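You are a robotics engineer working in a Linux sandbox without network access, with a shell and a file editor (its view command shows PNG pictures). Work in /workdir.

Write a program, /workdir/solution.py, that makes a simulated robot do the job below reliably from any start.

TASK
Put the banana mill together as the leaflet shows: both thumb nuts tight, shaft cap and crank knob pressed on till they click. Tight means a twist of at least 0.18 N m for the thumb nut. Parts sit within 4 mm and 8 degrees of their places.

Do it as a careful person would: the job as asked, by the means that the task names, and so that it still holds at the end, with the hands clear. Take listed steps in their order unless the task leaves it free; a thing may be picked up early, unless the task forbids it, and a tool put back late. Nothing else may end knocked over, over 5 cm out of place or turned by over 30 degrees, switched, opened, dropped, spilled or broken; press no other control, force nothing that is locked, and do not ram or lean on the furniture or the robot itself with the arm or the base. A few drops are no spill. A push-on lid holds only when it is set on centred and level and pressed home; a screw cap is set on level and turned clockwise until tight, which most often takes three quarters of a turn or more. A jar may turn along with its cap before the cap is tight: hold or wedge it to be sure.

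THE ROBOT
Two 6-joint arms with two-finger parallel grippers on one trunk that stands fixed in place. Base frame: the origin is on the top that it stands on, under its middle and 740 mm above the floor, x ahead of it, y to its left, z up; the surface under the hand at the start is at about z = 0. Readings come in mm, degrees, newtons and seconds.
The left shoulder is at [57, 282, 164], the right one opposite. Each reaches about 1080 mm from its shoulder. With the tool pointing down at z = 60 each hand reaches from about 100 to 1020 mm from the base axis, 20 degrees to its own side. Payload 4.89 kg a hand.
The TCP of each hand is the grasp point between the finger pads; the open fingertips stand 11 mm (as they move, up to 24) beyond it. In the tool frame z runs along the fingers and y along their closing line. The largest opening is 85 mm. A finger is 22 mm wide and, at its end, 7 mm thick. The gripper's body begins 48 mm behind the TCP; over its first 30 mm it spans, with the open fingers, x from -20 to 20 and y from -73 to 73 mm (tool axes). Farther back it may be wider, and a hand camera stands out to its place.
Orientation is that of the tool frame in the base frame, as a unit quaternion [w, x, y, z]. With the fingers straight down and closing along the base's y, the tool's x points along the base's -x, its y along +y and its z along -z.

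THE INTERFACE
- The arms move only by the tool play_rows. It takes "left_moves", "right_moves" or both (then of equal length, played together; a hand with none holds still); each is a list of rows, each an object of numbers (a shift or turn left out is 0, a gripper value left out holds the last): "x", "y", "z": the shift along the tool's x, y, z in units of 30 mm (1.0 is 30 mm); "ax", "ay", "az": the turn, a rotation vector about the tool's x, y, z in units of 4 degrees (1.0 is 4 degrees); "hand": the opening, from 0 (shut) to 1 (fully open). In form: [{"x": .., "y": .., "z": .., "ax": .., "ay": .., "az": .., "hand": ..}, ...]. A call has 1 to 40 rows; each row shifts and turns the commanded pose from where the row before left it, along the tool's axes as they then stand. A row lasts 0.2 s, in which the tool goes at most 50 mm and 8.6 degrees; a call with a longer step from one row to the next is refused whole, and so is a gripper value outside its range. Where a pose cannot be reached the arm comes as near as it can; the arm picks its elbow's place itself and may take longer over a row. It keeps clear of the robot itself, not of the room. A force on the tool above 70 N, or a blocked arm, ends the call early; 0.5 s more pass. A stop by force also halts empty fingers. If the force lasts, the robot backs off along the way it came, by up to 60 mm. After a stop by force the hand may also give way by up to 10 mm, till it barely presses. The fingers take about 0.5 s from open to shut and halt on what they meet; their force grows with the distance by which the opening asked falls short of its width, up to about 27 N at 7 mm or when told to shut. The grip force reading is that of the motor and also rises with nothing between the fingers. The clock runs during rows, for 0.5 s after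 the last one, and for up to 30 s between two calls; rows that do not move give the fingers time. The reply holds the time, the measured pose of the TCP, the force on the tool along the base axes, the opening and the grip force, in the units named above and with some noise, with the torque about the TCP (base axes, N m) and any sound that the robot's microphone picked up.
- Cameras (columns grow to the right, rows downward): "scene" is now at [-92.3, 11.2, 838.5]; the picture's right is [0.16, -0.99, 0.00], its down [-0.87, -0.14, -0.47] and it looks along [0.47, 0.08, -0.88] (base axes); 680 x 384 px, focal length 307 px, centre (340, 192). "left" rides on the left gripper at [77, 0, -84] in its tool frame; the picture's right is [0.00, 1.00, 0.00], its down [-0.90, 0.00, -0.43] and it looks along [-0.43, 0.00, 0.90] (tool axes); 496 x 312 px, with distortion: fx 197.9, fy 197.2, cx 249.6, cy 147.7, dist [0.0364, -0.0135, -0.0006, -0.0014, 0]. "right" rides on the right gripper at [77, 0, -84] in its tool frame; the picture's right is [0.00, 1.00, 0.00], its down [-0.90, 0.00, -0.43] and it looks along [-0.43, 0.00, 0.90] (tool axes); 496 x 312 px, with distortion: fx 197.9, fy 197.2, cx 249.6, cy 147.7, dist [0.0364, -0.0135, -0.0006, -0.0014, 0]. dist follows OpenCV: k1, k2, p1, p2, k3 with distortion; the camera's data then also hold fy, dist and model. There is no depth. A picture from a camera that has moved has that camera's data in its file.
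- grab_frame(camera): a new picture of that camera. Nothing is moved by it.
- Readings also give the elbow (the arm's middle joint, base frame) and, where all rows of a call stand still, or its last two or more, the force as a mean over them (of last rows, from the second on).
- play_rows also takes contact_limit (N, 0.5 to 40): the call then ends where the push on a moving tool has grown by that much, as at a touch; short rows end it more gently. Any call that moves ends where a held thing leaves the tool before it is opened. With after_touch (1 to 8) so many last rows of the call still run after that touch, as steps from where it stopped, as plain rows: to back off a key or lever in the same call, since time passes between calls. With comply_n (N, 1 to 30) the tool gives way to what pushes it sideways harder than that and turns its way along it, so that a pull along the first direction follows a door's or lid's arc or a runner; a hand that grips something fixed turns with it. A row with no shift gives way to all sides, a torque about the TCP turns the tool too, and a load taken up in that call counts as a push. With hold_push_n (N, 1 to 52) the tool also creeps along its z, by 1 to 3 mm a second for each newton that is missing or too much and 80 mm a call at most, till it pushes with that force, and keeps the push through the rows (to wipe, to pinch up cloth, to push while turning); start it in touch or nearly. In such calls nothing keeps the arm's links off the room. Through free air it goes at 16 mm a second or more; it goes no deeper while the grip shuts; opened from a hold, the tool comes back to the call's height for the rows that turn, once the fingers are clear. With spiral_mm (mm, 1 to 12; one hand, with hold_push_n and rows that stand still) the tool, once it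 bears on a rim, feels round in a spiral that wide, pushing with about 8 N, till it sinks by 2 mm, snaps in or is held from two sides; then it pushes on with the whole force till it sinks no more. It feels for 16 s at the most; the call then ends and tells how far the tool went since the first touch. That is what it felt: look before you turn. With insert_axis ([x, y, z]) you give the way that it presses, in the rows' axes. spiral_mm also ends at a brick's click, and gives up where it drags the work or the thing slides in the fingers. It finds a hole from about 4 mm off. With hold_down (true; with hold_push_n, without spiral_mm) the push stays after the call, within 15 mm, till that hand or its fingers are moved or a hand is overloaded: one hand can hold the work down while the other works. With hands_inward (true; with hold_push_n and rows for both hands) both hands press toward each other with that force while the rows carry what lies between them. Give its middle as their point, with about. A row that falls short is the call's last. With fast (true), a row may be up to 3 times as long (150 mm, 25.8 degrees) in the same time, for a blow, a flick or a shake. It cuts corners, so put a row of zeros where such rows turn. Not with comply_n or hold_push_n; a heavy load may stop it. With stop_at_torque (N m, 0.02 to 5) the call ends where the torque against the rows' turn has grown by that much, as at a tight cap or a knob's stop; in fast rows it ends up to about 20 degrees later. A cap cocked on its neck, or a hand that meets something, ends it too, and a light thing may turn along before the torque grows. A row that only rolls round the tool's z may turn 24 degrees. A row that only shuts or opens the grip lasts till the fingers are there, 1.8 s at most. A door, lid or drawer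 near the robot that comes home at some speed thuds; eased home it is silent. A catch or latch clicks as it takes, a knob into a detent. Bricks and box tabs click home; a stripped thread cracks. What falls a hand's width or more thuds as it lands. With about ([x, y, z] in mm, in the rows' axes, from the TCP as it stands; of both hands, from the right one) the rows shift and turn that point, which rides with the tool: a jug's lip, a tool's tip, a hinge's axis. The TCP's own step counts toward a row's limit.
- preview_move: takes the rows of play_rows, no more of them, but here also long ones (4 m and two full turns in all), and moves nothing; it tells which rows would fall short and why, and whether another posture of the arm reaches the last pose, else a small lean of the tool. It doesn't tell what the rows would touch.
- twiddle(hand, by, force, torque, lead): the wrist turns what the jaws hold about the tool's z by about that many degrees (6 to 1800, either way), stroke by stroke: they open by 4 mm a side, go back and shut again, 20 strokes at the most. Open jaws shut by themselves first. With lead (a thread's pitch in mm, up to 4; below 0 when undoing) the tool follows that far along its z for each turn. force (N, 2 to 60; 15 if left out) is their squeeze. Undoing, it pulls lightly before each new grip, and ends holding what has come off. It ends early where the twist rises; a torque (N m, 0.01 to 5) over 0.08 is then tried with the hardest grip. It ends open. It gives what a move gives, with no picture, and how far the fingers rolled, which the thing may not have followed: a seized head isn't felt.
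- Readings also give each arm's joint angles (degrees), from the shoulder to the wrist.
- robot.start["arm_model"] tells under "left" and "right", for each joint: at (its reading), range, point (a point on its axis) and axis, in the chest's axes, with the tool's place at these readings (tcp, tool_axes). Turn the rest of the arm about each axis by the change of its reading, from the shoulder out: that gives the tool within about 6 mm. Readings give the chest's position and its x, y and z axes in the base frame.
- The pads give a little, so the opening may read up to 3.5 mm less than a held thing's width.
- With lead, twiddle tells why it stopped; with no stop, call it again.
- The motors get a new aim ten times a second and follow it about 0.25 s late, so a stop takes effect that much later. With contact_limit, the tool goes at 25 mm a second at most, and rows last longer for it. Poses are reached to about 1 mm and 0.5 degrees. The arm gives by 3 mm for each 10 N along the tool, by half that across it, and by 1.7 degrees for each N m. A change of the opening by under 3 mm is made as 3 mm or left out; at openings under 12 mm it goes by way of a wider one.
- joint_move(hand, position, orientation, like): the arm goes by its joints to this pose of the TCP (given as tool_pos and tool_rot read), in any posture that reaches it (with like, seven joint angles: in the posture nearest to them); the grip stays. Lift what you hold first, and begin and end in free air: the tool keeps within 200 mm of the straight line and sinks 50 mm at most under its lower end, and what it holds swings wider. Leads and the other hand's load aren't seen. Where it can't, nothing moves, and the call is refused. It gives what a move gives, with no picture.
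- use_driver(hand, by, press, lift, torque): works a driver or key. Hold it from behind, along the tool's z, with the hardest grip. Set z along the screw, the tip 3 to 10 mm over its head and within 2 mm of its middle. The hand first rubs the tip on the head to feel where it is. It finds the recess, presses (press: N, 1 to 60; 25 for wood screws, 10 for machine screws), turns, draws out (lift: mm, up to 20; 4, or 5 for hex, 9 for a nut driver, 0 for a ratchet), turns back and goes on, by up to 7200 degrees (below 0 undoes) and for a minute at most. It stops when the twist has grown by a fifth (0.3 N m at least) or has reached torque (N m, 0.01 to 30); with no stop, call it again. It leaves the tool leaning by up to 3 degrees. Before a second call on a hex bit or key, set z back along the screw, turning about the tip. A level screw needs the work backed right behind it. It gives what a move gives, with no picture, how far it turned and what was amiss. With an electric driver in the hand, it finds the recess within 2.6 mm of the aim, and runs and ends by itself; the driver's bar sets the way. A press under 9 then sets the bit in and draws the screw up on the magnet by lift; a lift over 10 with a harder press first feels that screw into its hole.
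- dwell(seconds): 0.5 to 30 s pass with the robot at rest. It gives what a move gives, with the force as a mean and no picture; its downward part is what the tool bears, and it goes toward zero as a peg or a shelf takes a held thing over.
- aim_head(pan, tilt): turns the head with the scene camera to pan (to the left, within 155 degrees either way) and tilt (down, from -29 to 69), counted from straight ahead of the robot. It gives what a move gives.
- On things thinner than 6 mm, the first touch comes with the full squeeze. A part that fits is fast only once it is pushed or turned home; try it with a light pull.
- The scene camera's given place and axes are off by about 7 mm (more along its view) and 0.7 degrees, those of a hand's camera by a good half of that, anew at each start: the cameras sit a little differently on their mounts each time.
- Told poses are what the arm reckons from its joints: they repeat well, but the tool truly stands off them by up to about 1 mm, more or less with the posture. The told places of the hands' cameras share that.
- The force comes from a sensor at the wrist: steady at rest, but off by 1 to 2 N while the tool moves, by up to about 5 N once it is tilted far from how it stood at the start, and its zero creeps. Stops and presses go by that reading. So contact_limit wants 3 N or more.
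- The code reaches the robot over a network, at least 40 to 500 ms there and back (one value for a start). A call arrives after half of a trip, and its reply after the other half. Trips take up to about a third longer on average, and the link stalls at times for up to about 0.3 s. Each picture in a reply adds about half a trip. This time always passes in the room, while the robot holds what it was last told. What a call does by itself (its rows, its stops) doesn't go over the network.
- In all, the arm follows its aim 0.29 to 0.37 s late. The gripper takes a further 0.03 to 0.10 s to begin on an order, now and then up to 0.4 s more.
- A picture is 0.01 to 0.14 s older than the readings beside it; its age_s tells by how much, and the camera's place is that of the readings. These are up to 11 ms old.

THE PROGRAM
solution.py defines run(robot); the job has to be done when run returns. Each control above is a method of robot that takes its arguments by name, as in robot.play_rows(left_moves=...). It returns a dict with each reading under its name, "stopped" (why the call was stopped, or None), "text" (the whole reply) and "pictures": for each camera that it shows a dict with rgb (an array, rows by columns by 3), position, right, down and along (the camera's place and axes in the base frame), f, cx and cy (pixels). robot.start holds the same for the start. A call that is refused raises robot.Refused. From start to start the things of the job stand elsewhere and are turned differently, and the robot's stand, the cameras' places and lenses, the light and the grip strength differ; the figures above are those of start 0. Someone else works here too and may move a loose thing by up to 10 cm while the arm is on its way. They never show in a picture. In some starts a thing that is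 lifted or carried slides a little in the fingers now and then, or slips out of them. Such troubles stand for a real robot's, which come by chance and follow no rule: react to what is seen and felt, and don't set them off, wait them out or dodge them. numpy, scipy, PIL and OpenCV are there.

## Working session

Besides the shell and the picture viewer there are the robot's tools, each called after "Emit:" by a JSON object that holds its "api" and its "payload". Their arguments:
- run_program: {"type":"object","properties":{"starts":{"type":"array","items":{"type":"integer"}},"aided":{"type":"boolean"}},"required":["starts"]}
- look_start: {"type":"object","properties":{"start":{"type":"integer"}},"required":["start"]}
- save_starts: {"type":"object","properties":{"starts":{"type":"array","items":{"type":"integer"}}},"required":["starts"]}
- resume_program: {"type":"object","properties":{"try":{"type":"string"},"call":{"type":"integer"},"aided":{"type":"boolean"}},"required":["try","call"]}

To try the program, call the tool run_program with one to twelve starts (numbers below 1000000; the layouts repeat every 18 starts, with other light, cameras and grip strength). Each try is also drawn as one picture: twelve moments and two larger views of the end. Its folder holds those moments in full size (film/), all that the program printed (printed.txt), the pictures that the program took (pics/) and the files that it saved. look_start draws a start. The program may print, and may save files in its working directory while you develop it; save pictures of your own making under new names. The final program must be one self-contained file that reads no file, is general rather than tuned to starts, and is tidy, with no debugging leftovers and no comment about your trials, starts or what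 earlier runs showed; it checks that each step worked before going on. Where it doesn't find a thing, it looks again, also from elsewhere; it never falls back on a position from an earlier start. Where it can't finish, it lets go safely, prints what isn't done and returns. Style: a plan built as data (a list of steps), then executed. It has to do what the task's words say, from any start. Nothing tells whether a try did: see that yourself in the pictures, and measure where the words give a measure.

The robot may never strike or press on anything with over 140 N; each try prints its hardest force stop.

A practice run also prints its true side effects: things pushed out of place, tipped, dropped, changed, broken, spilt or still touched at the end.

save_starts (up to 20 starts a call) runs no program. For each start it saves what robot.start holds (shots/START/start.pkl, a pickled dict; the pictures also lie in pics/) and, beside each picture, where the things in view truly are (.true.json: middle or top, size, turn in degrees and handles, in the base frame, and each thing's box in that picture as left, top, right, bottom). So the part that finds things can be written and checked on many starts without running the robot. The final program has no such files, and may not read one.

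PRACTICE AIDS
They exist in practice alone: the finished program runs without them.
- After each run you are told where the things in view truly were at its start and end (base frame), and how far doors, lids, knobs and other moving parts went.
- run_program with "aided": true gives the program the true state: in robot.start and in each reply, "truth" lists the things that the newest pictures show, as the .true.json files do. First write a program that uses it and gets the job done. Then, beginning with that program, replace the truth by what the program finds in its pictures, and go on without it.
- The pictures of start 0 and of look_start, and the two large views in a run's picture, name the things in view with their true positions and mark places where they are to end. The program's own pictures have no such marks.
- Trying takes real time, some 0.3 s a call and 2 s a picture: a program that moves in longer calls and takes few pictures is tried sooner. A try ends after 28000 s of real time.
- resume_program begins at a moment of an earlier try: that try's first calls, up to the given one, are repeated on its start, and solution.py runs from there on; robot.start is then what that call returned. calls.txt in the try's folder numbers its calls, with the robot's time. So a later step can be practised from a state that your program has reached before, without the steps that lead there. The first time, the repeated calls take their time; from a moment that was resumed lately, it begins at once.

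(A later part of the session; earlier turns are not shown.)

Emit:
{"api": "run_program", "payload": {"starts": [100,101,102,103,104,105,106,107,108,109,110,111]}}

```text
start 100: the program ran to its end; ended at 1222 s after 371 calls; force stops 0; side effects: none; picture: runs/021_start100/film.png
truly, at the start (base frame, mm): yellow catch cup middle [259.0, 252.0, 36.0], turned -176.0 degrees; mill hopper middle [394.0, 404.0, 48.0], turned 113.0 degrees; masher paddle middle [480.0, -61.0, 53.0], turned 165.0 degrees; spacer sleeve middle [485.0, -166.0, 38.0], turned 93.0 degrees; spacer sleeve middle [351.0, -179.0, 38.0], turned 159.0 degrees; bridge bar middle [260.0, 120.0, 30.0], turned -90.0 degrees; mill crank middle [233.0, -205.0, 28.0], turned -79.0 degrees; thumb nut middle [325.0, -230.0, 24.0], turned -92.0 degrees; thumb nut middle [493.0, -250.0, 24.0], turned -54.0 degrees; crank knob middle [310.0, -67.0, 27.0], turned -167.0 degrees; mill leaflet middle [647.0, 120.0, 133.0], turned -90.0 degrees; mill base middle [375.0, 120.0, 93.0], turned -90.0 degrees; green prep board middle [375.0, 120.0, 15.0], turned -90.0 degrees
truly, at the end (base frame, mm): yellow catch cup middle [375.0, 119.0, 52.0], turned 161.0 degrees; mill hopper middle [374.0, 119.0, 100.0], turned 7.0 degrees; sieve plate middle [243.0, 469.0, 28.0], turned 163.0 degrees; masher paddle middle [480.0, -61.0, 53.0], turned 165.0 degrees; spacer sleeve middle [485.0, -166.0, 38.0], turned 94.0 degrees; spacer sleeve middle [351.0, -179.0, 38.0], turned 159.0 degrees; bridge bar middle [260.0, 120.0, 30.0], turned -90.0 degrees; mill crank middle [233.0, -205.0, 28.0], turned -79.0 degrees; thumb nut middle [325.0, -230.0, 24.0], turned -92.0 degrees; thumb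 nut middle [493.0, -250.0, 24.0], turned -54.0 degrees; shaft cap middle [380.0, -91.0, 24.0], turned 31.0 degrees; crank knob middle [310.0, -67.0, 27.0], turned -167.0 degrees
cup into the ring: done
hopper over the posts: the mill is not to be made out
hopper over the posts: the hopper is not where it was
hopper over the posts: a hopper is not to be seen
hopper over the posts: a hopper is not to be seen
hopper over the posts: a hopper is not to be seen
hopper over the posts: a hopper is not to be seen
hopper over the posts: a hopper is not to be seen
hopper over the posts: a hopper is not to be seen
hopper over the posts: the right hand did not arrive (out of reach)
hopper over the posts: a hopper is not to be seen
Giving up: hopper over the posts failed 10 times. Not done: hopper over the posts, sieve into the hopper, paddle onto the pin, left sleeve, right sleeve, bridge over the posts, left thumb nut, right thumb nut, crank onto the shaft, shaft cap, crank knob.

start 101: the program ran to its end; ended at 1359 s after 436 calls; force stops 0; side effects: none; picture: runs/021_start101/film.png
truly, at the start (base frame, mm): yellow catch cup middle [166.0, 234.0, 20.0], turned 12.0 degrees; mill hopper middle [424.0, 381.0, 48.0], turned 77.0 degrees; masher paddle middle [489.0, 127.0, 53.0], turned 119.0 degrees; spacer sleeve middle [453.0, -161.0, 38.0], turned -105.0 degrees; spacer sleeve middle [432.0, -265.0, 38.0], turned -54.0 degrees; bridge bar middle [260.0, 120.0, 30.0], turned -90.0 degrees; mill crank middle [273.0, -73.0, 28.0], turned 88.0 degrees; thumb nut middle [359.0, -167.0, 24.0], turned -80.0 degrees; thumb nut middle [510.0, -202.0, 24.0], turned -28.0 degrees; shaft cap middle [481.0, 247.0, 24.0], turned 136.0 degrees;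 crank knob middle [144.0, -182.0, 11.0], turned 144.0 degrees; mill leaflet middle [647.0, 120.0, 133.0], turned -90.0 degrees; mill base middle [375.0, 120.0, 93.0], turned -90.0 degrees; green prep board middle [375.0, 120.0, 15.0], turned -90.0 degrees
truly, at the end (base frame, mm): yellow catch cup middle [374.0, 120.0, 52.0], turned 21.0 degrees; mill hopper middle [373.0, 121.0, 109.0], turned -90.0 degrees; sieve plate middle [373.0, 120.0, 115.0], turned -61.0 degrees; masher paddle middle [379.0, 123.0, 143.0], turned 30.0 degrees; spacer sleeve middle [373.0, 189.0, 126.0], turned -126.0 degrees; spacer sleeve middle [373.0, 52.0, 126.0], turned 8.0 degrees; bridge bar middle [374.0, 120.0, 152.0], turned -90.0 degrees; mill crank middle [373.0, 102.0, 168.0], turned -90.0 degrees; thumb nut middle [373.0, 188.0, 163.0], turned -70.0 degrees; thumb nut middle [374.0, 52.0, 163.0], turned -18.0 degrees; shaft cap middle [373.0, 120.0, 179.0], turned 119.0 degrees; crank knob middle [373.0, 80.0, 182.0], turned -113.0 degrees
cup into the ring: done
hopper over the posts: done
sieve into the hopper: done
paddle onto the pin: done
left sleeve: done
right sleeve: done
bridge over the posts: done
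left thumb nut: done
right thumb nut: done
crank onto the shaft: done
shaft cap: done
crank knob: done

start 102: the program ran to its end; ended at 1472 s after 568 calls; force stops 0; side effects: bm nut0 on the floor; picture: runs/021_start102/film.png
truly, at the start (base frame, mm): yellow catch cup middle [275.0, 180.0, 36.0], turned -90.0 degrees; mill hopper middle [470.0, 337.0, 48.0], turned -115.0 degrees; sieve plate middle [268.0, 291.0, 28.0], turned -166.0 degrees; masher paddle middle [475.0, -195.0, 53.0], turned 157.0 degrees; spacer sleeve middle [346.0, -256.0, 38.0], turned 166.0 degrees; spacer sleeve middle [531.0, -323.0, 38.0], turned -139.0 degrees; bridge bar middle [260.0, 20.0, 30.0], turned -90.0 degrees; mill crank middle [312.0, -345.0, 28.0], turned -161.0 degrees; thumb nut middle [425.0, -367.0, 24.0], turned -158.0 degrees; thumb nut middle [519.0, -274.0, 24.0], turned 72.0 degrees; shaft cap middle [466.0, -33.0, 24.0], turned 176.0 degrees; crank knob middle [306.0, -184.0, 27.0], turned -116.0 degrees; mill leaflet middle [647.0, 20.0, 133.0], turned -90.0 degrees; mill base middle [375.0, 20.0, 93.0], turned -90.0 degrees; green prep board middle [375.0, 20.0, 15.0], turned -90.0 degrees
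truly, at the end (base frame, mm): yellow catch cup middle [375.0, 19.0, 52.0], turned -100.0 degrees; mill hopper middle [375.0, 20.0, 109.0], turned 90.0 degrees; sieve plate middle [374.0, 19.0, 115.0], turned 133.0 degrees; masher paddle middle [368.0, 23.0, 143.0], turned 150.0 degrees; spacer sleeve middle [375.0, 88.0, 126.0], turned -144.0 degrees; spacer sleeve middle [375.0, -48.0, 127.0], turned -79.0 degrees; bridge bar middle [375.0, 20.0, 152.0], turned -90.0 degrees; mill crank middle [312.0, -345.0, 28.0], turned -161.0 degrees; thumb nut middle [375.0, 88.0, 163.0], turned 96.0 degrees; shaft cap middle [466.0, -33.0, 24.0], turned 176.0 degrees; crank knob middle [304.0, -186.0, 27.0], turned 162.0 degrees
cup into the ring: done
hopper over the posts: done
sieve into the hopper: done
paddle onto the pin: done
left sleeve: the sleeve is not where it was
left sleeve: done
right sleeve: done
bridge over the posts: done
left thumb nut: done
right thumb nut: the nut does not sit on its seat
right thumb nut: the nut is not where it was
right thumb nut: the fingers did not close on the nut as they should
right thumb nut: the nut has moved
right thumb nut: the nut is not where it was
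right thumb nut: a nut is not to be seen
right thumb nut: a nut is not to be seen
right thumb nut: a nut is not to be seen
right thumb nut: a nut is not to be seen
right thumb nut: a nut is not to be seen
Giving up: right thumb nut failed 10 times. Not done: right thumb nut, crank onto the shaft, shaft cap, crank knob.

start 103: the program ran to its end; ended at 1549 s after 470 calls; force stops 0; side effects: none; picture: runs/021_start103/film.png
truly, at the start (base frame, mm): yellow catch cup middle [212.0, 313.0, 36.0], turned -173.0 degrees; mill hopper middle [433.0, 421.0, 48.0], turned 88.0 degrees; sieve plate middle [309.0, 331.0, 28.0], turned 4.0 degrees; masher paddle middle [479.0, -1.0, 53.0], turned 177.0 degrees; spacer sleeve middle [526.0, -225.0, 38.0], turned 48.0 degrees; spacer sleeve middle [343.0, -234.0, 38.0], turned 39.0 degrees; bridge bar middle [260.0, 120.0, 30.0], turned -90.0 degrees; mill crank middle [166.0, -14.0, 12.0], turned -11.0 degrees; thumb nut middle [527.0, -152.0, 24.0], turned 60.0 degrees; thumb nut middle [332.0, -312.0, 8.0], turned -165.0 degrees; shaft cap middle [510.0, 66.0, 24.0], turned 92.0 degrees; crank knob middle [189.0, 49.0, 11.0], turned 40.0 degrees; mill leaflet middle [647.0, 120.0, 133.0], turned -90.0 degrees; mill base middle [375.0, 120.0, 93.0], turned -90.0 degrees; green prep board middle [375.0, 120.0, 15.0], turned -90.0 degrees
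truly, at the end (base frame, mm): yellow catch cup middle [374.0, 120.0, 52.0], turned -157.0 degrees; mill hopper middle [374.0, 119.0, 109.0], turned -90.0 degrees; sieve plate middle [373.0, 120.0, 115.0], turned -40.0 degrees; masher paddle middle [368.0, 123.0, 143.0], turned 151.0 degrees; spacer sleeve middle [374.0, 52.0, 126.0], turned 97.0 degrees; spacer sleeve middle [373.0, 188.0, 126.0], turned 83.0 degrees; bridge bar middle [374.0, 120.0, 152.0], turned -90.0 degrees; mill crank middle [374.0, 101.0, 168.0], turned -88.0 degrees; thumb nut middle [373.0, 188.0, 163.0], turned 75.0 degrees; thumb nut middle [374.0, 52.0, 163.0], turned 14.0 degrees; shaft cap middle [374.0, 120.0, 179.0], turned 109.0 degrees; crank knob middle [375.0, 79.0, 182.0], turned 144.0 degrees
cup into the ring: done
hopper over the posts: done
sieve into the hopper: done
paddle onto the pin: done
left sleeve: done
right sleeve: done
bridge over the posts: done
left thumb nut: done
right thumb nut: done
crank onto the shaft: the left hand has no free way
crank onto the shaft: done
shaft cap: done
crank knob: done

start 104: the program ran to its end; ended at 1276 s after 419 calls; force stops 0; side effects: none; picture: runs/021_start104/film.png
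truly, at the start (base frame, mm): yellow catch cup middle [273.0, 335.0, 36.0], turned -173.0 degrees; mill hopper middle [401.0, 307.0, 48.0], turned -84.0 degrees; sieve plate middle [113.0, 76.0, 12.0], turned -84.0 degrees; masher paddle middle [405.0, -146.0, 53.0], turned -90.0 degrees; spacer sleeve middle [266.0, -405.0, 8.0], turned 172.0 degrees; spacer sleeve middle [385.0, -322.0, 38.0], turned -4.0 degrees; bridge bar middle [210.0, 20.0, 30.0], turned -90.0 degrees; mill crank middle [172.0, -171.0, 28.0], turned 155.0 degrees; thumb nut middle [275.0, -266.0, 24.0], turned 98.0 degrees; thumb nut middle [287.0, -334.0, 24.0], turned -26.0 degrees; shaft cap middle [463.0, -12.0, 24.0], turned 60.0 degrees; crank knob middle [259.0, -176.0, 27.0], turned -144.0 degrees; mill leaflet middle [597.0, 20.0, 133.0], turned -90.0 degrees; mill base middle [325.0, 20.0, 93.0], turned -90.0 degrees; green prep board middle [325.0, 20.0, 15.0], turned -90.0 degrees
truly, at the end (base frame, mm): yellow catch cup middle [324.0, 20.0, 52.0], turned -180.0 degrees; mill hopper middle [324.0, 19.0, 109.0], turned -90.0 degrees; sieve plate middle [325.0, 19.0, 115.0], turned -7.0 degrees; masher paddle middle [325.0, 12.0, 143.0], turned -90.0 degrees; spacer sleeve middle [324.0, -48.0, 126.0], turned -158.0 degrees; spacer sleeve middle [324.0, 88.0, 126.0], turned 55.0 degrees; bridge bar middle [325.0, 19.0, 152.0], turned -90.0 degrees; mill crank middle [325.0, 1.0, 168.0], turned -90.0 degrees; thumb nut middle [324.0, 88.0, 163.0], turned 126.0 degrees; thumb nut middle [325.0, -48.0, 163.0], turned -15.0 degrees; shaft cap middle [325.0, 19.0, 179.0], turned 48.0 degrees; crank knob middle [325.0, -21.0, 182.0], turned -65.0 degrees
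cup into the ring: done
hopper over the posts: done
sieve into the hopper: done
paddle onto the pin: done
left sleeve: done
right sleeve: done
bridge over the posts: done
left thumb nut: done
right thumb nut: done
crank onto the shaft: done
shaft cap: done
crank knob: done

start 105: the program ran to its end; ended at 1288 s after 428 calls; force stops 0; side effects: none; picture: runs/021_start105/film.png
truly, at the start (base frame, mm): yellow catch cup middle [251.0, 358.0, 36.0], turned 140.0 degrees; mill hopper middle [433.0, 406.0, 48.0], turned -173.0 degrees; sieve plate middle [182.0, 236.0, 21.0], turned -10.0 degrees; masher paddle middle [403.0, -94.0, 53.0], turned 41.0 degrees; spacer sleeve middle [387.0, -277.0, 38.0], turned -167.0 degrees; spacer sleeve middle [494.0, -111.0, 38.0], turned -85.0 degrees; bridge bar middle [260.0, 120.0, 30.0], turned -90.0 degrees; mill crank middle [213.0, -80.0, 28.0], turned -88.0 degrees; thumb nut middle [461.0, -261.0, 24.0], turned -21.0 degrees; thumb nut middle [518.0, -254.0, 24.0], turned 105.0 degrees; shaft cap middle [507.0, 223.0, 24.0], turned 149.0 degrees; crank knob middle [314.0, -185.0, 27.0], turned -150.0 degrees; mill leaflet middle [647.0, 120.0, 133.0], turned -90.0 degrees; mill base middle [375.0, 120.0, 93.0], turned -90.0 degrees; green prep board middle [375.0, 120.0, 15.0], turned -90.0 degrees
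truly, at the end (base frame, mm): yellow catch cup middle [374.0, 119.0, 52.0], turned 110.0 degrees; mill hopper middle [374.0, 119.0, 109.0], turned 89.0 degrees; sieve plate middle [373.0, 119.0, 115.0], turned -11.0 degrees; masher paddle middle [379.0, 123.0, 143.0], turned 30.0 degrees; bridge bar middle [375.0, 120.0, 152.0], turned -91.0 degrees; mill crank middle [374.0, 102.0, 168.0], turned -90.0 degrees; thumb nut middle [375.0, 187.0, 163.0], turned 9.0 degrees; thumb nut middle [374.0, 51.0, 163.0], turned 131.0 degrees; shaft cap middle [374.0, 120.0, 179.0], turned 149.0 degrees; crank knob middle [374.0, 80.0, 182.0], turned -159.0 degrees
cup into the ring: the cup has moved
cup into the ring: the cup is not where it was
cup into the ring: done
hopper over the posts: done
sieve into the hopper: done
paddle onto the pin: done
left sleeve: done
right sleeve: done
bridge over the posts: done
left thumb nut: done
right thumb nut: done
crank onto the shaft: done
shaft cap: done
crank knob: done

start 106: the program ran to its end; ended at 1262 s after 414 calls; force stops 0; side effects: none; picture: runs/021_start106/film.png
truly, at the start (base frame, mm): yellow catch cup middle [313.0, 213.0, 36.0], turned 162.0 degrees; mill hopper middle [470.0, 331.0, 48.0], turned 93.0 degrees; sieve plate middle [174.0, 118.0, 20.0], turned 92.0 degrees; masher paddle middle [455.0, -146.0, 53.0], turned -90.0 degrees; spacer sleeve middle [332.0, -248.0, 38.0], turned -4.0 degrees; spacer sleeve middle [452.0, -344.0, 38.0], turned -167.0 degrees; bridge bar middle [260.0, 20.0, 30.0], turned -90.0 degrees; mill crank middle [260.0, -195.0, 28.0], turned 164.0 degrees; thumb nut middle [377.0, -200.0, 24.0], turned -100.0 degrees; thumb nut middle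 [437.0, -303.0, 24.0], turned 146.0 degrees; shaft cap middle [385.0, -123.0, 24.0], turned -63.0 degrees; crank knob middle [219.0, -126.0, 27.0], turned -41.0 degrees; mill leaflet middle [647.0, 20.0, 133.0], turned -90.0 degrees; mill base middle [375.0, 20.0, 93.0], turned -90.0 degrees; green prep board middle [375.0, 20.0, 15.0], turned -90.0 degrees
truly, at the end (base frame, mm): yellow catch cup middle [373.0, 20.0, 52.0], turned 151.0 degrees; mill hopper middle [374.0, 19.0, 109.0], turned -90.0 degrees; sieve plate middle [374.0, 20.0, 115.0], turned 120.0 degrees; masher paddle middle [375.0, 14.0, 143.0], turned -90.0 degrees; spacer sleeve middle [374.0, -49.0, 126.0], turned 52.0 degrees; spacer sleeve middle [374.0, 88.0, 126.0], turned -95.0 degrees; bridge bar middle [374.0, 19.0, 152.0], turned -90.0 degrees; mill crank middle [375.0, 1.0, 168.0], turned -89.0 degrees; thumb nut middle [374.0, 88.0, 163.0], turned -91.0 degrees; thumb nut middle [374.0, -48.0, 163.0], turned 150.0 degrees; shaft cap middle [375.0, 20.0, 179.0], turned -48.0 degrees; crank knob middle [375.0, -20.0, 182.0], turned -81.0 degrees
cup into the ring: done
hopper over the posts: done
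sieve into the hopper: done
paddle onto the pin: done
left sleeve: done
right sleeve: done
bridge over the posts: done
left thumb nut: done
right thumb nut: done
crank onto the shaft: done
shaft cap: done
crank knob: done

start 107: the program ran to its end; ended at 1384 s after 439 calls; force stops 0; side effects: none; picture: runs/021_start107/film.png
truly, at the start (base frame, mm): yellow catch cup middle [307.0, 271.0, 36.0], turned 36.0 degrees; mill hopper middle [396.0, 428.0, 48.0], turned 109.0 degrees; masher paddle middle [455.0, -46.0, 53.0], turned -90.0 degrees; spacer sleeve middle [394.0, -180.0, 38.0], turned 45.0 degrees; spacer sleeve middle [413.0, -262.0, 38.0], turned -4.0 degrees; bridge bar middle [260.0, 120.0, 30.0], turned -90.0 degrees; mill crank middle [173.0, 97.0, 12.0], turned -73.0 degrees; thumb nut middle [458.0, -158.0, 24.0], turned 17.0 degrees; thumb nut middle [474.0, -234.0, 24.0], turned -58.0 degrees; shaft cap middle [365.0, -3.0, 24.0], turned 51.0 degrees; crank knob middle [238.0, -111.0, 27.0], turned -26.0 degrees; mill leaflet middle [647.0, 120.0, 133.0], turned -90.0 degrees; mill base middle [375.0, 120.0, 93.0], turned -90.0 degrees; green prep board middle [375.0, 120.0, 15.0], turned -90.0 degrees
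truly, at the end (base frame, mm): yellow catch cup middle [374.0, 119.0, 52.0], turned 6.0 degrees; mill hopper middle [374.0, 120.0, 109.0], turned -89.0 degrees; sieve plate middle [374.0, 120.0, 115.0], turned -171.0 degrees; masher paddle middle [375.0, 114.0, 143.0], turned -90.0 degrees; spacer sleeve middle [374.0, 188.0, 126.0], turned 85.0 degrees; spacer sleeve middle [374.0, 52.0, 126.0], turned 56.0 degrees; bridge bar middle [375.0, 121.0, 152.0], turned -90.0 degrees; mill crank middle [375.0, 102.0, 168.0], turned -90.0 degrees; thumb nut middle [374.0, 188.0, 163.0], turned 46.0 degrees; thumb nut middle [374.0, 52.0, 163.0], turned -34.0 degrees; shaft cap middle [375.0, 120.0, 179.0], turned 22.0 degrees; crank knob middle [375.0, 80.0, 182.0], turned -112.0 degrees
cup into the ring: done
hopper over the posts: done
sieve into the hopper: done
paddle onto the pin: done
left sleeve: done
right sleeve: done
bridge over the posts: done
left thumb nut: done
right thumb nut: done
crank onto the shaft: done
shaft cap: done
crank knob: done

start 108: the program ran to its end; ended at 1390 s after 436 calls; force stops 0; side effects: none; picture: runs/021_start108/film.png
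truly, at the start (base frame, mm): yellow catch cup middle [175.0, 304.0, 20.0], turned 131.0 degrees; mill hopper middle [443.0, 382.0, 48.0], turned -109.0 degrees; sieve plate middle [292.0, 480.0, 28.0], turned 73.0 degrees; masher paddle middle [492.0, 14.0, 53.0], turned -93.0 degrees; spacer sleeve middle [522.0, -147.0, 38.0], turned 131.0 degrees; spacer sleeve middle [410.0, -200.0, 38.0], turned -175.0 degrees; bridge bar middle [260.0, 120.0, 30.0], turned -90.0 degrees; mill crank middle [195.0, 77.0, 12.0], turned -84.0 degrees; thumb nut middle [386.0, -259.0, 24.0], turned -164.0 degrees; thumb nut middle [363.0, -212.0, 24.0], turned -112.0 degrees; shaft cap middle [497.0, 80.0, 24.0], turned -16.0 degrees; crank knob middle [315.0, -10.0, 27.0], turned 113.0 degrees; mill leaflet middle [647.0, 120.0, 133.0], turned -90.0 degrees; mill base middle [375.0, 120.0, 93.0], turned -90.0 degrees; green prep board middle [375.0, 120.0, 15.0], turned -90.0 degrees
truly, at the end (base frame, mm): yellow catch cup middle [374.0, 119.0, 52.0], turned 155.0 degrees; mill hopper middle [375.0, 119.0, 109.0], turned 90.0 degrees; sieve plate middle [375.0, 120.0, 115.0], turned -18.0 degrees; masher paddle middle [375.0, 113.0, 143.0], turned -90.0 degrees; spacer sleeve middle [374.0, 188.0, 126.0], turned 106.0 degrees; spacer sleeve middle [374.0, 51.0, 126.0], turned -125.0 degrees; bridge bar middle [374.0, 120.0, 152.0], turned -90.0 degrees; mill crank middle [374.0, 102.0, 168.0], turned -93.0 degrees; thumb nut middle [374.0, 52.0, 163.0], turned -144.0 degrees; thumb nut middle [375.0, 188.0, 163.0], turned -89.0 degrees; shaft cap middle [375.0, 120.0, 179.0], turned 15.0 degrees; crank knob middle [373.0, 80.0, 182.0], turned 143.0 degrees
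cup into the ring: done
hopper over the posts: done
sieve into the hopper: done
paddle onto the pin: done
left sleeve: done
right sleeve: done
bridge over the posts: done
left thumb nut: done
right thumb nut: done
crank onto the shaft: done
shaft cap: done
crank knob: done

start 109: the program ran to its end; ended at 1746 s after 508 calls; force stops 0; side effects: none; picture: runs/021_start109/film.png
truly, at the start (base frame, mm): yellow catch cup middle [161.0, 90.0, 20.0], turned 167.0 degrees; mill hopper middle [417.0, 340.0, 48.0], turned 68.0 degrees; sieve plate middle [250.0, 279.0, 28.0], turned 21.0 degrees; masher paddle middle [418.0, -132.0, 53.0], turned -33.0 degrees; spacer sleeve middle [415.0, -217.0, 38.0], turned -122.0 degrees; spacer sleeve middle [527.0, -339.0, 38.0], turned 172.0 degrees; bridge bar middle [260.0, 20.0, 30.0], turned -90.0 degrees; mill crank middle [289.0, -211.0, 28.0], turned 30.0 degrees; thumb nut middle [340.0, -330.0, 24.0], turned 128.0 degrees; thumb nut middle [472.0, -396.0, 13.0], turned 2.0 degrees; shaft cap middle [327.0, -119.0, 24.0], turned -179.0 degrees; crank knob middle [217.0, -206.0, 27.0], turned 14.0 degrees; mill leaflet middle [647.0, 20.0, 133.0], turned -90.0 degrees; mill base middle [375.0, 20.0, 93.0], turned -90.0 degrees; green prep board middle [375.0, 20.0, 15.0], turned -90.0 degrees
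truly, at the end (base frame, mm): yellow catch cup middle [373.0, 20.0, 52.0], turned -173.0 degrees; mill hopper middle [374.0, 20.0, 109.0], turned -90.0 degrees; sieve plate middle [374.0, 19.0, 115.0], turned 8.0 degrees; masher paddle middle [380.0, 22.0, 143.0], turned 30.0 degrees; spacer sleeve middle [373.0, -49.0, 126.0], turned -79.0 degrees; spacer sleeve middle [374.0, 87.0, 126.0], turned -116.0 degrees; bridge bar middle [375.0, 20.0, 152.0], turned -90.0 degrees; mill crank middle [374.0, 1.0, 168.0], turned -91.0 degrees; thumb nut middle [374.0, 88.0, 163.0], turned 167.0 degrees; thumb nut middle [374.0, -48.0, 163.0], turned -21.0 degrees; shaft cap middle [374.0, 19.0, 179.0], turned -166.0 degrees; crank knob middle [374.0, -21.0, 182.0], turned 52.0 degrees
cup into the ring: done
hopper over the posts: done
sieve into the hopper: done
paddle onto the pin: done
left sleeve: done
right sleeve: done
bridge over the posts: done
left thumb nut: the nut slipped out of the fingers
left thumb nut: done
right thumb nut: the nut slipped out of the fingers
right thumb nut: done
crank onto the shaft: done
shaft cap: done
crank knob: done

start 110: the program ran to its end; ended at 1353 s after 446 calls; force stops 0; side effects: none; picture: runs/021_start110/film.png
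truly, at the start (base frame, mm): yellow catch cup middle [162.0, 257.0, 20.0], turned -120.0 degrees; mill hopper middle [448.0, 426.0, 48.0], turned -95.0 degrees; sieve plate middle [311.0, 300.0, 28.0], turned 119.0 degrees; masher paddle middle [489.0, -4.0, 53.0], turned 96.0 degrees; spacer sleeve middle [526.0, -259.0, 38.0], turned -2.0 degrees; spacer sleeve middle [417.0, -242.0, 38.0], turned -118.0 degrees; bridge bar middle [260.0, 120.0, 30.0], turned -90.0 degrees; mill crank middle [175.0, 181.0, 10.0], turned -118.0 degrees; thumb nut middle [334.0, -158.0, 24.0], turned 138.0 degrees; thumb nut middle [510.0, -196.0, 24.0], turned -101.0 degrees; shaft cap middle [490.0, -94.0, 24.0], turned 165.0 degrees; crank knob middle [166.0, -111.0, 11.0], turned -65.0 degrees; mill leaflet middle [647.0, 120.0, 133.0], turned -90.0 degrees; mill base middle [375.0, 120.0, 93.0], turned -90.0 degrees; green prep board middle [375.0, 120.0, 15.0], turned -90.0 degrees
truly, at the end (base frame, mm): yellow catch cup middle [373.0, 121.0, 52.0], turned -79.0 degrees; mill hopper middle [374.0, 120.0, 109.0], turned 90.0 degrees; sieve plate middle [374.0, 119.0, 115.0], turned 88.0 degrees; masher paddle middle [369.0, 123.0, 143.0], turned 150.0 degrees; spacer sleeve middle [373.0, 188.0, 126.0], turned 60.0 degrees; spacer sleeve middle [374.0, 52.0, 126.0], turned -58.0 degrees; bridge bar middle [374.0, 120.0, 152.0], turned -89.0 degrees; mill crank middle [375.0, 101.0, 168.0], turned -90.0 degrees; thumb nut middle [373.0, 188.0, 163.0], turned 164.0 degrees; thumb nut middle [375.0, 52.0, 163.0], turned -90.0 degrees; shaft cap middle [374.0, 119.0, 179.0], turned -160.0 degrees; crank knob middle [375.0, 79.0, 182.0], turned -80.0 degrees
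cup into the ring: done
hopper over the posts: done
sieve into the hopper: done
paddle onto the pin: done
left sleeve: done
right sleeve: done
bridge over the posts: done
left thumb nut: done
right thumb nut: done
crank onto the shaft: done
shaft cap: done
crank knob: done

start 111: the program ran to its end; ended at 1580 s after 457 calls; force stops 0; side effects: none; picture: runs/021_start111/film.png
truly, at the start (base frame, mm): mill hopper middle [461.0, 497.0, 48.0], turned 60.0 degrees; sieve plate middle [260.0, 452.0, 28.0], turned 29.0 degrees; masher paddle middle [436.0, 15.0, 53.0], turned 81.0 degrees; spacer sleeve middle [447.0, -193.0, 38.0], turned -97.0 degrees; spacer sleeve middle [533.0, -114.0, 38.0], turned -121.0 degrees; bridge bar middle [260.0, 170.0, 30.0], turned -90.0 degrees; mill crank middle [192.0, 192.0, 21.0], turned -139.0 degrees; thumb nut middle [374.0, -191.0, 24.0], turned -66.0 degrees; thumb nut middle [501.0, -72.0, 24.0], turned 81.0 degrees; shaft cap middle [457.0, 216.0, 24.0], turned -105.0 degrees; crank knob middle [280.0, -201.0, 27.0], turned 131.0 degrees; mill leaflet middle [647.0, 170.0, 133.0], turned -90.0 degrees; mill base middle [375.0, 170.0, 93.0], turned -90.0 degrees; green prep board middle [375.0, 170.0, 15.0], turned -90.0 degrees
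truly, at the end (base frame, mm): yellow catch cup middle [373.0, 171.0, 52.0], turned 142.0 degrees; mill hopper middle [372.0, 169.0, 109.0], turned -90.0 degrees; sieve plate middle [373.0, 170.0, 115.0], turned -14.0 degrees; masher paddle middle [368.0, 173.0, 143.0], turned 150.0 degrees; spacer sleeve middle [373.0, 102.0, 126.0], turned -51.0 degrees; spacer sleeve middle [372.0, 239.0, 126.0], turned -137.0 degrees; bridge bar middle [372.0, 169.0, 152.0], turned -90.0 degrees; mill crank middle [373.0, 152.0, 168.0], turned -91.0 degrees; thumb nut middle [373.0, 102.0, 163.0], turned -44.0 degrees; thumb nut middle [373.0, 238.0, 163.0], turned 74.0 degrees; shaft cap middle [373.0, 170.0, 179.0], turned 165.0 degrees; crank knob middle [373.0, 130.0, 182.0], turned -23.0 degrees
cup into the ring: done
hopper over the posts: done
sieve into the hopper: done
paddle onto the pin: done
left sleeve: done
right sleeve: done
bridge over the posts: done
left thumb nut: done
right thumb nut: the nut is not where it was
right thumb nut: done
crank onto the shaft: done
shaft cap: done
crank knob: done
```

```bash
cd /workdir/runs; ls 021_start100 021_start102; ls 021_start100/pics | wc -l; sed -n 1,110p 021_start100/calls.txt | cut -c1-200; awk '{print $1}' /tmp/mc1.txt | sort | uniq -c
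```

```text
021_start100:
calls.txt
film
film.png
pics
printed.txt
solution.py

021_start102:
calls.txt
film
film.png
pics
printed.txt
solution.py
318
1 3.0 s play_rows
2 6.6 s play_rows
3 7.9 s aim_head
4 8.2 s grab_frame
5 10.9 s play_rows
6 11.2 s grab_frame
7 13.8 s play_rows
8 14.1 s grab_frame
9 18.3 s play_rows
10 18.6 s grab_frame
11 21.8 s play_rows
12 22.1 s grab_frame
13 26.8 s play_rows
14 27.1 s grab_frame
15 34.0 s play_rows
16 34.3 s grab_frame
17 39.5 s play_rows
18 39.9 s grab_frame
19 47.4 s play_rows
20 47.7 s grab_frame
21 54.8 s play_rows
22 58.1 s play_rows
23 58.4 s grab_frame
24 61.2 s play_rows
25 61.5 s grab_frame
26 64.7 s play_rows
27 65.0 s grab_frame
28 68.3 s play_rows
29 68.7 s grab_frame
30 71.5 s play_rows
31 71.8 s grab_frame
32 77.9 s play_rows
33 78.2 s grab_frame
34 86.6 s play_rows
35 86.9 s grab_frame
36 93.5 s play_rows
37 93.8 s grab_frame
38 129.2 s play_rows
39 133.0 s play_rows
40 133.3 s grab_frame
41 140.6 s play_rows
42 140.9 s grab_frame
43 147.7 s play_rows
44 148.1 s grab_frame
45 149.6 s play_rows
46 152.4 s play_rows
47 153.7 s play_rows
48 155.0 s play_rows
49 156.8 s play_rows
50 158.3 s play_rows
51 160.5 s play_rows
52 165.7 s play_rows
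53 167.7 s play_rows
54 168.0 s grab_frame
55 169.6 s play_rows
56 171.5 s play_rows
57 173.3 s play_rows
58 175.4 s play_rows
59 175.7 s grab_frame
60 180.4 s play_rows
61 180.8 s grab_frame
62 186.5 s play_rows
63 186.8 s grab_frame
64 192.7 s play_rows
65 193.0 s grab_frame
66 196.8 s play_rows
67 197.2 s grab_frame
68 208.1 s play_rows
69 208.5 s grab_frame
70 210.0 s play_rows
71 212.8 s play_rows
72 214.1 s play_rows
73 216.0 s play_rows
74 217.6 s play_rows
75 220.4 s play_rows
76 226.6 s play_rows
77 228.1 s play_rows
78 228.5 s grab_frame
79 230.1 s play_rows
80 231.5 s play_rows
81 233.2 s play_rows
82 234.8 s play_rows
83 248.5 s play_rows
84 252.9 s play_rows
85 254.7 s play_rows
86 256.6 s play_rows
87 256.9 s grab_frame
88 262.2 s play_rows
89 262.5 s grab_frame
90 266.8 s play_rows
91 267.1 s grab_frame
92 270.0 s grab_frame
93 274.2 s play_rows
94 274.6 s grab_frame
95 279.5 s play_rows
96 279.8 s grab_frame
97 282.3 s play_rows
98 282.7 s grab_frame
99 286.9 s play_rows
100 287.2 s grab_frame
101 292.5 s play_rows
102 292.8 s grab_frame
103 296.8 s play_rows
104 297.2 s grab_frame
105 302.9 s play_rows
106 303.3 s grab_frame
107 336.8 s play_rows
108 337.1 s grab_frame
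109 340.1 s play_rows
110 340.4 s grab_frame
     16 FAIL
     50 ok
```

View /workdir/runs/021_start100/film.png

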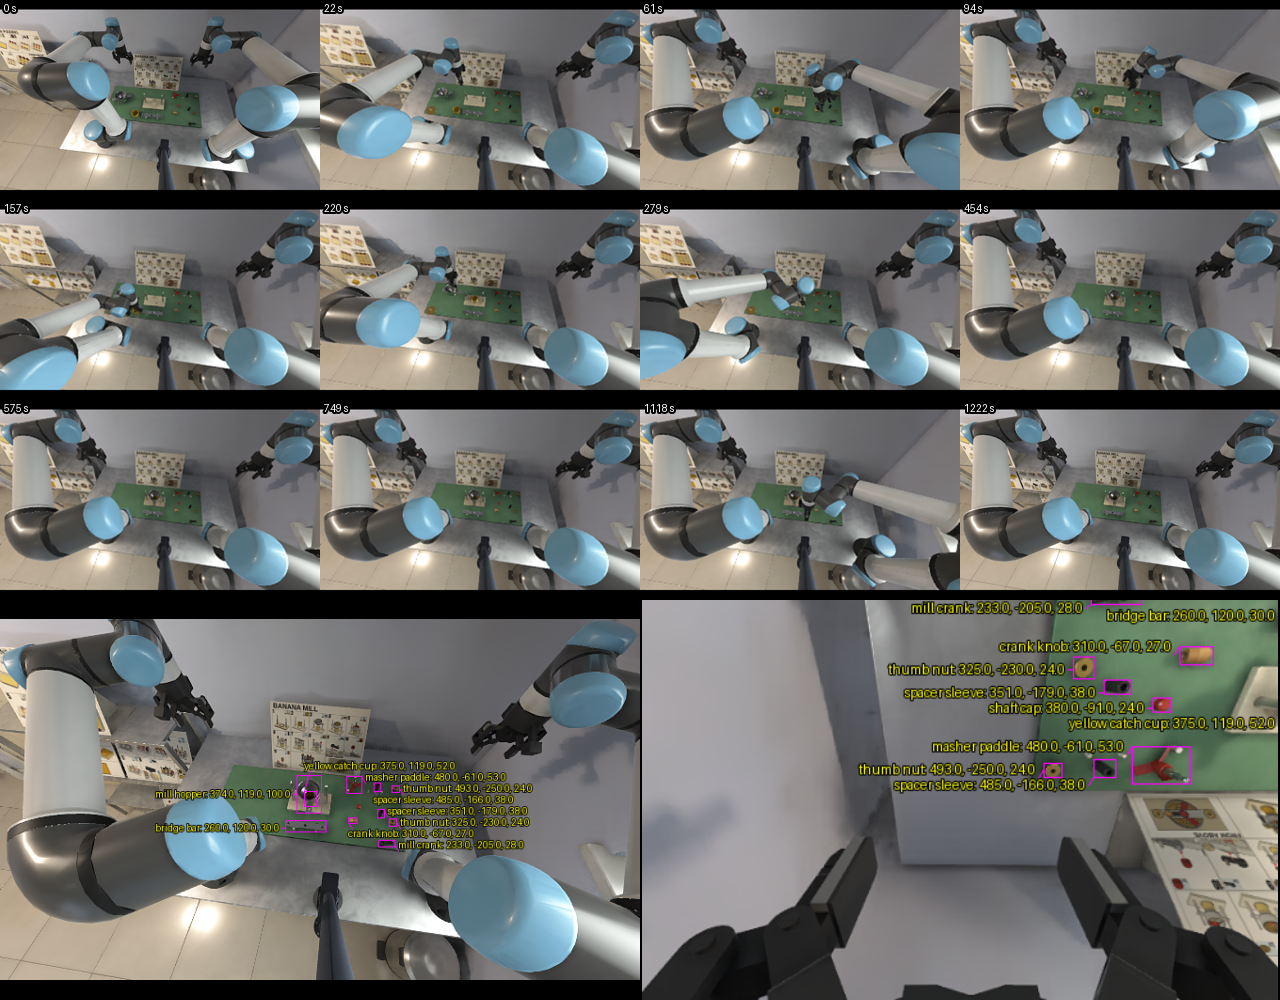

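```bash
cd /workdir/runs; ls 021_start100/pics | grep png | sed -n 1,50p | tr '\n' ' '; cat /workdir/dev/mont.py; cat /workdir/dev/mkd.sh; cat /workdir/dev/trace.py; cat /workdir/dev/rep.py; cat 021_start100/pics/$(ls 021_start100/pics | grep json | sed -n 25p)
```

```text
000_left.png 000_right.png 000_scene.png 005_scene.png 007_left.png 010_left.png 012_left.png 015_left.png 018_left.png 021_left.png 024_left.png 027_left.png 031_right.png 034_right.png 036_right.png 039_right.png 041_right.png 044_right.png 047_right.png 050_right.png 054_left.png 057_left.png 059_left.png 072_left.png 078_left.png 080_left.png 083_left.png 085_left.png 088_left.png 091_left.png 101_left.png 112_left.png 115_left.png 117_left.png 118_left.png 120_left.png 123_left.png 125_left.png 127_left.png 129_left.png 132_left.png 134_left.png 137_left.png 139_left.png 141_left.png 143_left.png 147_right.png 149_right.png 151_right.png 153_right.png import sys,pickle,numpy as np,cv2,glob,os
# usage: mont.py out cols scale files...
out,cols,sc=sys.argv[1],int(sys.argv[2]),float(sys.argv[3]); ims=[]
for f in sys.argv[4:]:
    if f.endswith('.pkl'): im=pickle.load(open(f,'rb'))['pic']['rgb'][:,:,::-1]
    else: im=cv2.imread(f)
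    im=np.ascontiguousarray(im)
    im=cv2.resize(im,(int(496*sc),int(312*sc)),interpolation=cv2.INTER_CUBIC if sc>=1 else cv2.INTER_AREA)
    cv2.putText(im,os.path.basename(f)[:-4],(4,14),0,0.5,(0,255,255),1); ims.append(im)
while len(ims)%cols: ims.append(ims[0]*0)
cv2.imwrite(out,np.vstack([np.hstack(ims[i:i+cols]) for i in range(0,len(ims),cols)]))
cd /workdir/dev; cat src/*.py trace.py dbg.py > ../solution.py
import time as _time, os as _os
_depth=[0]
def _short(a):
    if isinstance(a,Thing): return a.kind.name
    if isinstance(a,Hand): return a.name
    if isinstance(a,Step): return a.kind
    if isinstance(a,Move): return f'{a.hand.name}/w{a.pinch.width}/c{a.cost:.1f}/tilt{angle_between((a.start@inverse(a.grip))[:3,2],-Z):.0f}>{angle_between((a.goal@inverse(a.grip))[:3,2],-Z):.0f}'
    if isinstance(a,np.ndarray) and a.shape==(4,4): return '(%.1f %.1f %.1f|t%.0f h%.0f)'%(*a[:3,3],angle_between(a[:3,2],Z),heading(a[:3,0]))
    if isinstance(a,(float,np.floating)): return f'{a:.2f}'
    if isinstance(a,(bool,np.bool_,int,str)) or a is None: return str(a)
    if isinstance(a,tuple): return '['+' '.join(map(_short,a))+']'
    if isinstance(a,list): return f'#{len(a)}'
    return '.'
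_out=[print]
def _trace(cls,*names):
    for name in names:
        def make(f,name):
            def g(self,*a,**k):
                t0=_time.process_time(); _depth[0]+=1; r='!'
                try: r=f(self,*a,**k); return r
                finally:
                    _depth[0]-=1; _out[0](' '*_depth[0]+f'{name}({" ".join(map(_short,a))}) -> {_short(r)} {_time.process_time()-t0:.1f}s')
            return g
        setattr(cls,name,make(getattr(cls,name),name))
if _os.environ.get('TRACE','1')=='1':
    _trace(Cell,'explore','seek','examine','plan','pick','lay_down','take_aim','lower','is_seated','screw','press')
    _trace(World,'find','search_over_seat','sight_mill'); _trace(Cell,'examine_carrier','true_up','plan_lay_down')
exec(open('/workdir/dev/lab.py').read())
def readlog(run):
    f=open(glob.glob(f'/workdir/runs/{run}*/log.pkl')[0] if not os.path.exists(f'/workdir/runs/{run}/log.pkl') else f'/workdir/runs/{run}/log.pkl','rb'); L=[]
    try:
        while 1: L.append(pickle.load(f))
    except Exception: pass
    return L
class Log:
    class Refused(Exception): pass
    def __init__(s,run):
        L=readlog(run); s.calls=[e for e in L if e[0]!='snap']; s.snaps={e[2]['n']:e[2] for e in L if e[0]=='snap'}; s.start=s.calls[0][2]
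    def truth(s,n):
        """newest truth of each thing as of call n"""
        return s.calls[n][2].get('truth')
    def cell(s,n):
        """the cell as it was at picture n, the hand and the view"""
        c=Cell(s); sn=s.snaps[n]
        for e in s.calls[:n]:
            if isinstance(e[2],dict) and e[0]!='grab_frame': c.readings.update(e[2])
        W=c.world=World(sn['board'],[(0,0)]+[h.arm.foot[:2] for h in c.hands.values()]); c.explored=True
        for t,(k,T,seat,lost) in zip(W.things,sn['things']): t.pose,t.seat,t.lost=T,seat,lost
        for h,H in c.hands.items():
            H.mount=sn['mounts'][h]; H.aim=H.pose
            if h in sn['load']: i,H.grip,p=sn['load'][h]; H.load=W.things[i]; H.pinch=H.load.kind.pinches[p]
        H=c.hands[sn['hand']]; pic=s.calls[n][2]['pictures'][H.name]
        v=View(pic,H.pose@H.mount,*c.robot_outline(H)); v.rgb=pic['rgb']; v.name=str(n)
        return c,H,v
def named(W,k): return [t for t in W.things if t.kind.name==k]
def ps(T): return '(%.1f %.1f %.1f|t%.1f h%.0f)'%(*T[:3,3],angle_between(T[:3,2],Z),heading(T[:3,0]))
import re
def aims(run):
    """picture numbers at which take_aim began"""
    out=[]; pics=[]
    for l in open(f'/workdir/runs/{run}/trace.txt'):
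        m=re.search(r'@(\d+) pic',l)
        if m: pics.append(int(m.group(1)))
        if l.startswith(' mill_likeness'): first=pics[-1]
        if l.startswith('take_aim'): out.append((first,[p for p in pics if p>first]))
    return out
def true_mid(L,n,kind,near):
    c=[t for t in L.truth(n) or [] if KIND.get(t['name'])==kind]
    if not c: return None
    return min(c,key=lambda t:np.linalg.norm(t['centre']-near))
def mid_of(t,T): return apply(T,[6.5,0,37] if t.kind.name=='paddle' else [0,0,77] if t.kind.name=='base' else t.shape.middle)
def checks(run):
    out=[]; pics=[]
    for l in open(f'/workdir/runs/{run}/trace.txt'):
        m=re.search(r'@(\d+) pic',l)
        if m: pics.append(int(m.group(1)))
        if l.startswith('mill_likeness'): first=pics[-1]
        if l.startswith('seated?'): out.append([p for p in pics if p>=first])
    return out
{"position": [308.5, 159.2, 245.1], "right": [0.5005, 0.8657, -0.0052], "down": [0.7832, -0.4502, 0.429], "along": [0.3691, -0.2188, -0.9033], "f": 197.9, "cx": 249.6, "cy": 147.7, "fy": 197.2, "dist": [0.0364, -0.0135, -0.0006, -0.0014, 0], "model": "radial", "age_s": 0.04}
```

```bash
cd /workdir/runs/021_start100/pics; python /workdir/dev/mont.py /tmp/m.png 3 1.1 085_left.png 088_left.png 091_left.png 101_left.png 112_left.png 115_left.png 117_left.png 120_left.png 123_left.png; grep FAIL /tmp/mc1.txt | cut -c1-230
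```

```text
FAIL 8 6 bridge tilt0 [295. -79.  20.] [ 99. -80.] near7 FAIL 2s T= [0.137, -0.991, 0.0, 295.06, 0.991, 0.137, 0.0, -78.855, 0.0, 0.0, 1.0, 16.0]
FAIL 16 9 crank tilt168 [ 312. -257.   23.] [277. -63.] near74 LAY rw24.4/c16.1/tilt12>12/t168 LAY rw24.4/c15.5/tilt12>12/t168 LAY rw24.4/c4.2/tilt3>3/t168 LAY rw24.4/c4.2/tilt3>3/t168 FAIL 32s T= [0.89, -0.411, 0.196, 295.024, -0
FAIL 10 1 hopper tilt90 [400. 391.  63.] [-271.   25.] near89 FAIL 1s T= [-0.127, 0.064, 0.99, 368.171, -0.885, 0.443, -0.142, 395.585, -0.447, -0.894, 0.0, 62.957]
FAIL 17 10 cap tilt180 [354.  -1.  24.] [121. -21.] near22 LAY rw19/c19.8/tilt0>0/t180 LAY rw19/c8.4/tilt0>0/t180 LAY rw19/c8.4/tilt0>0/t180 LAY rw19/c8.4/tilt0>0/t180 FAIL 292s T= [-0.523, -0.852, 0.0, 354.184, -0.852, 0.523, 0.0
FAIL 10 6 bridge tilt0 [177. 157.   4.] [ -37. -198.] near12 FAIL 5s T= [0.101, -0.995, 0.0, 176.558, 0.995, 0.101, 0.0, 156.726, 0.0, 0.0, 1.0, 0.0]
FAIL 4 6 bridge tilt0 [299. 129.  20.] [ -9. -76.] near5 FAIL 8s T= [0.017, 1.0, 0.0, 298.722, -1.0, 0.017, 0.0, 128.761, 0.0, 0.0, 1.0, 16.0]
FAIL 9 6 bridge tilt0 [302.  97.  20.] [ 73. -73.] near4 FAIL 5s T= [0.131, 0.991, 0.0, 301.751, -0.991, 0.131, 0.0, 96.908, 0.0, 0.0, 1.0, 16.0]
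FAIL 10 9 crank tilt168 [ 258. -201.   23.] [ 321. -117.] near20 LAY rw24.4/c4.3/tilt3>3/t168 LAY rw24.4/c4.2/tilt3>3/t168 LAY rw24.4/c4.2/tilt3>3/t168 LAY rw24.4/c4.2/tilt3>3/t168 FAIL 92s T= [0.966, 0.15, 0.212, 238.945, 0.147, 
FAIL 14 10 cap tilt90 [525. -14.   9.] [ 34. 200.] near4 FAIL 86s T= [0.0, 0.318, -0.948, 532.356, -0.0, -0.948, -0.318, -10.959, -1.0, 0.0, 0.0, 9.5]
FAIL 4 3 paddle tilt108 [361. -21.  29.] [141. -14.] near9 FAIL 12s T= [-0.791, 0.518, -0.324, 377.705, 0.435, 0.106, -0.894, 8.859, -0.429, -0.849, -0.309, 42.789]
FAIL 6 11 knob tilt180 [ 294. -165.   32.] [285. -81.] near73 LAY rw23/c13.6/tilt0>0/t180 LAY rw23/c13.6/tilt0>0/t180 LAY rw23/c13.6/tilt0>0/t180 LAY rw23/c13.6/tilt0>0/t180 FAIL 247s T= [0.92, -0.392, -0.0, 293.901, -0.392, -0.92
FAIL 8 1 hopper tilt90 [375. 268.  63.] [-248.   -0.] near88 FAIL 5s T= [-0.65, 0.325, -0.687, 396.739, 0.614, -0.307, -0.727, 291.755, -0.447, -0.894, 0.0, 62.957]
FAIL 9 3 paddle tilt108 [502. 151.  29.] [ 19. 127.] near13 FAIL 3s T= [0.466, -0.502, 0.729, 471.887, -0.774, 0.169, 0.611, 133.409, -0.429, -0.849, -0.309, 42.789]
FAIL 17 1 hopper tilt90 [375. 423.  61.] [-303.    0.] near37 FAIL 1s T= [-0.125, -0.0, -0.992, 407.003, 0.992, 0.0, -0.125, 427.178, 0.0, -1.0, 0.0, 61.5]
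FAIL 0 6 bridge tilt0 [162.  80.   4.] [  40. -213.] near8 FAIL 1s T= [0.187, 0.982, 0.0, 162.405, -0.982, 0.187, 0.0, 80.317, 0.0, 0.0, 1.0, 0.0]
FAIL 3 10 cap tilt180 [507. 203.  24.] [-33. 132.] near24 LAY lw19/c8.5/tilt0>0/t180 LAY lw19/c8.4/tilt0>0/t180 LAY lw19/c8.4/tilt0>0/t180 LAY lw19/c8.4/tilt0>0/t180 FAIL 300s T= [0.984, -0.179, -0.0, 506.766, -0.179, -0.984, 0.0,
```

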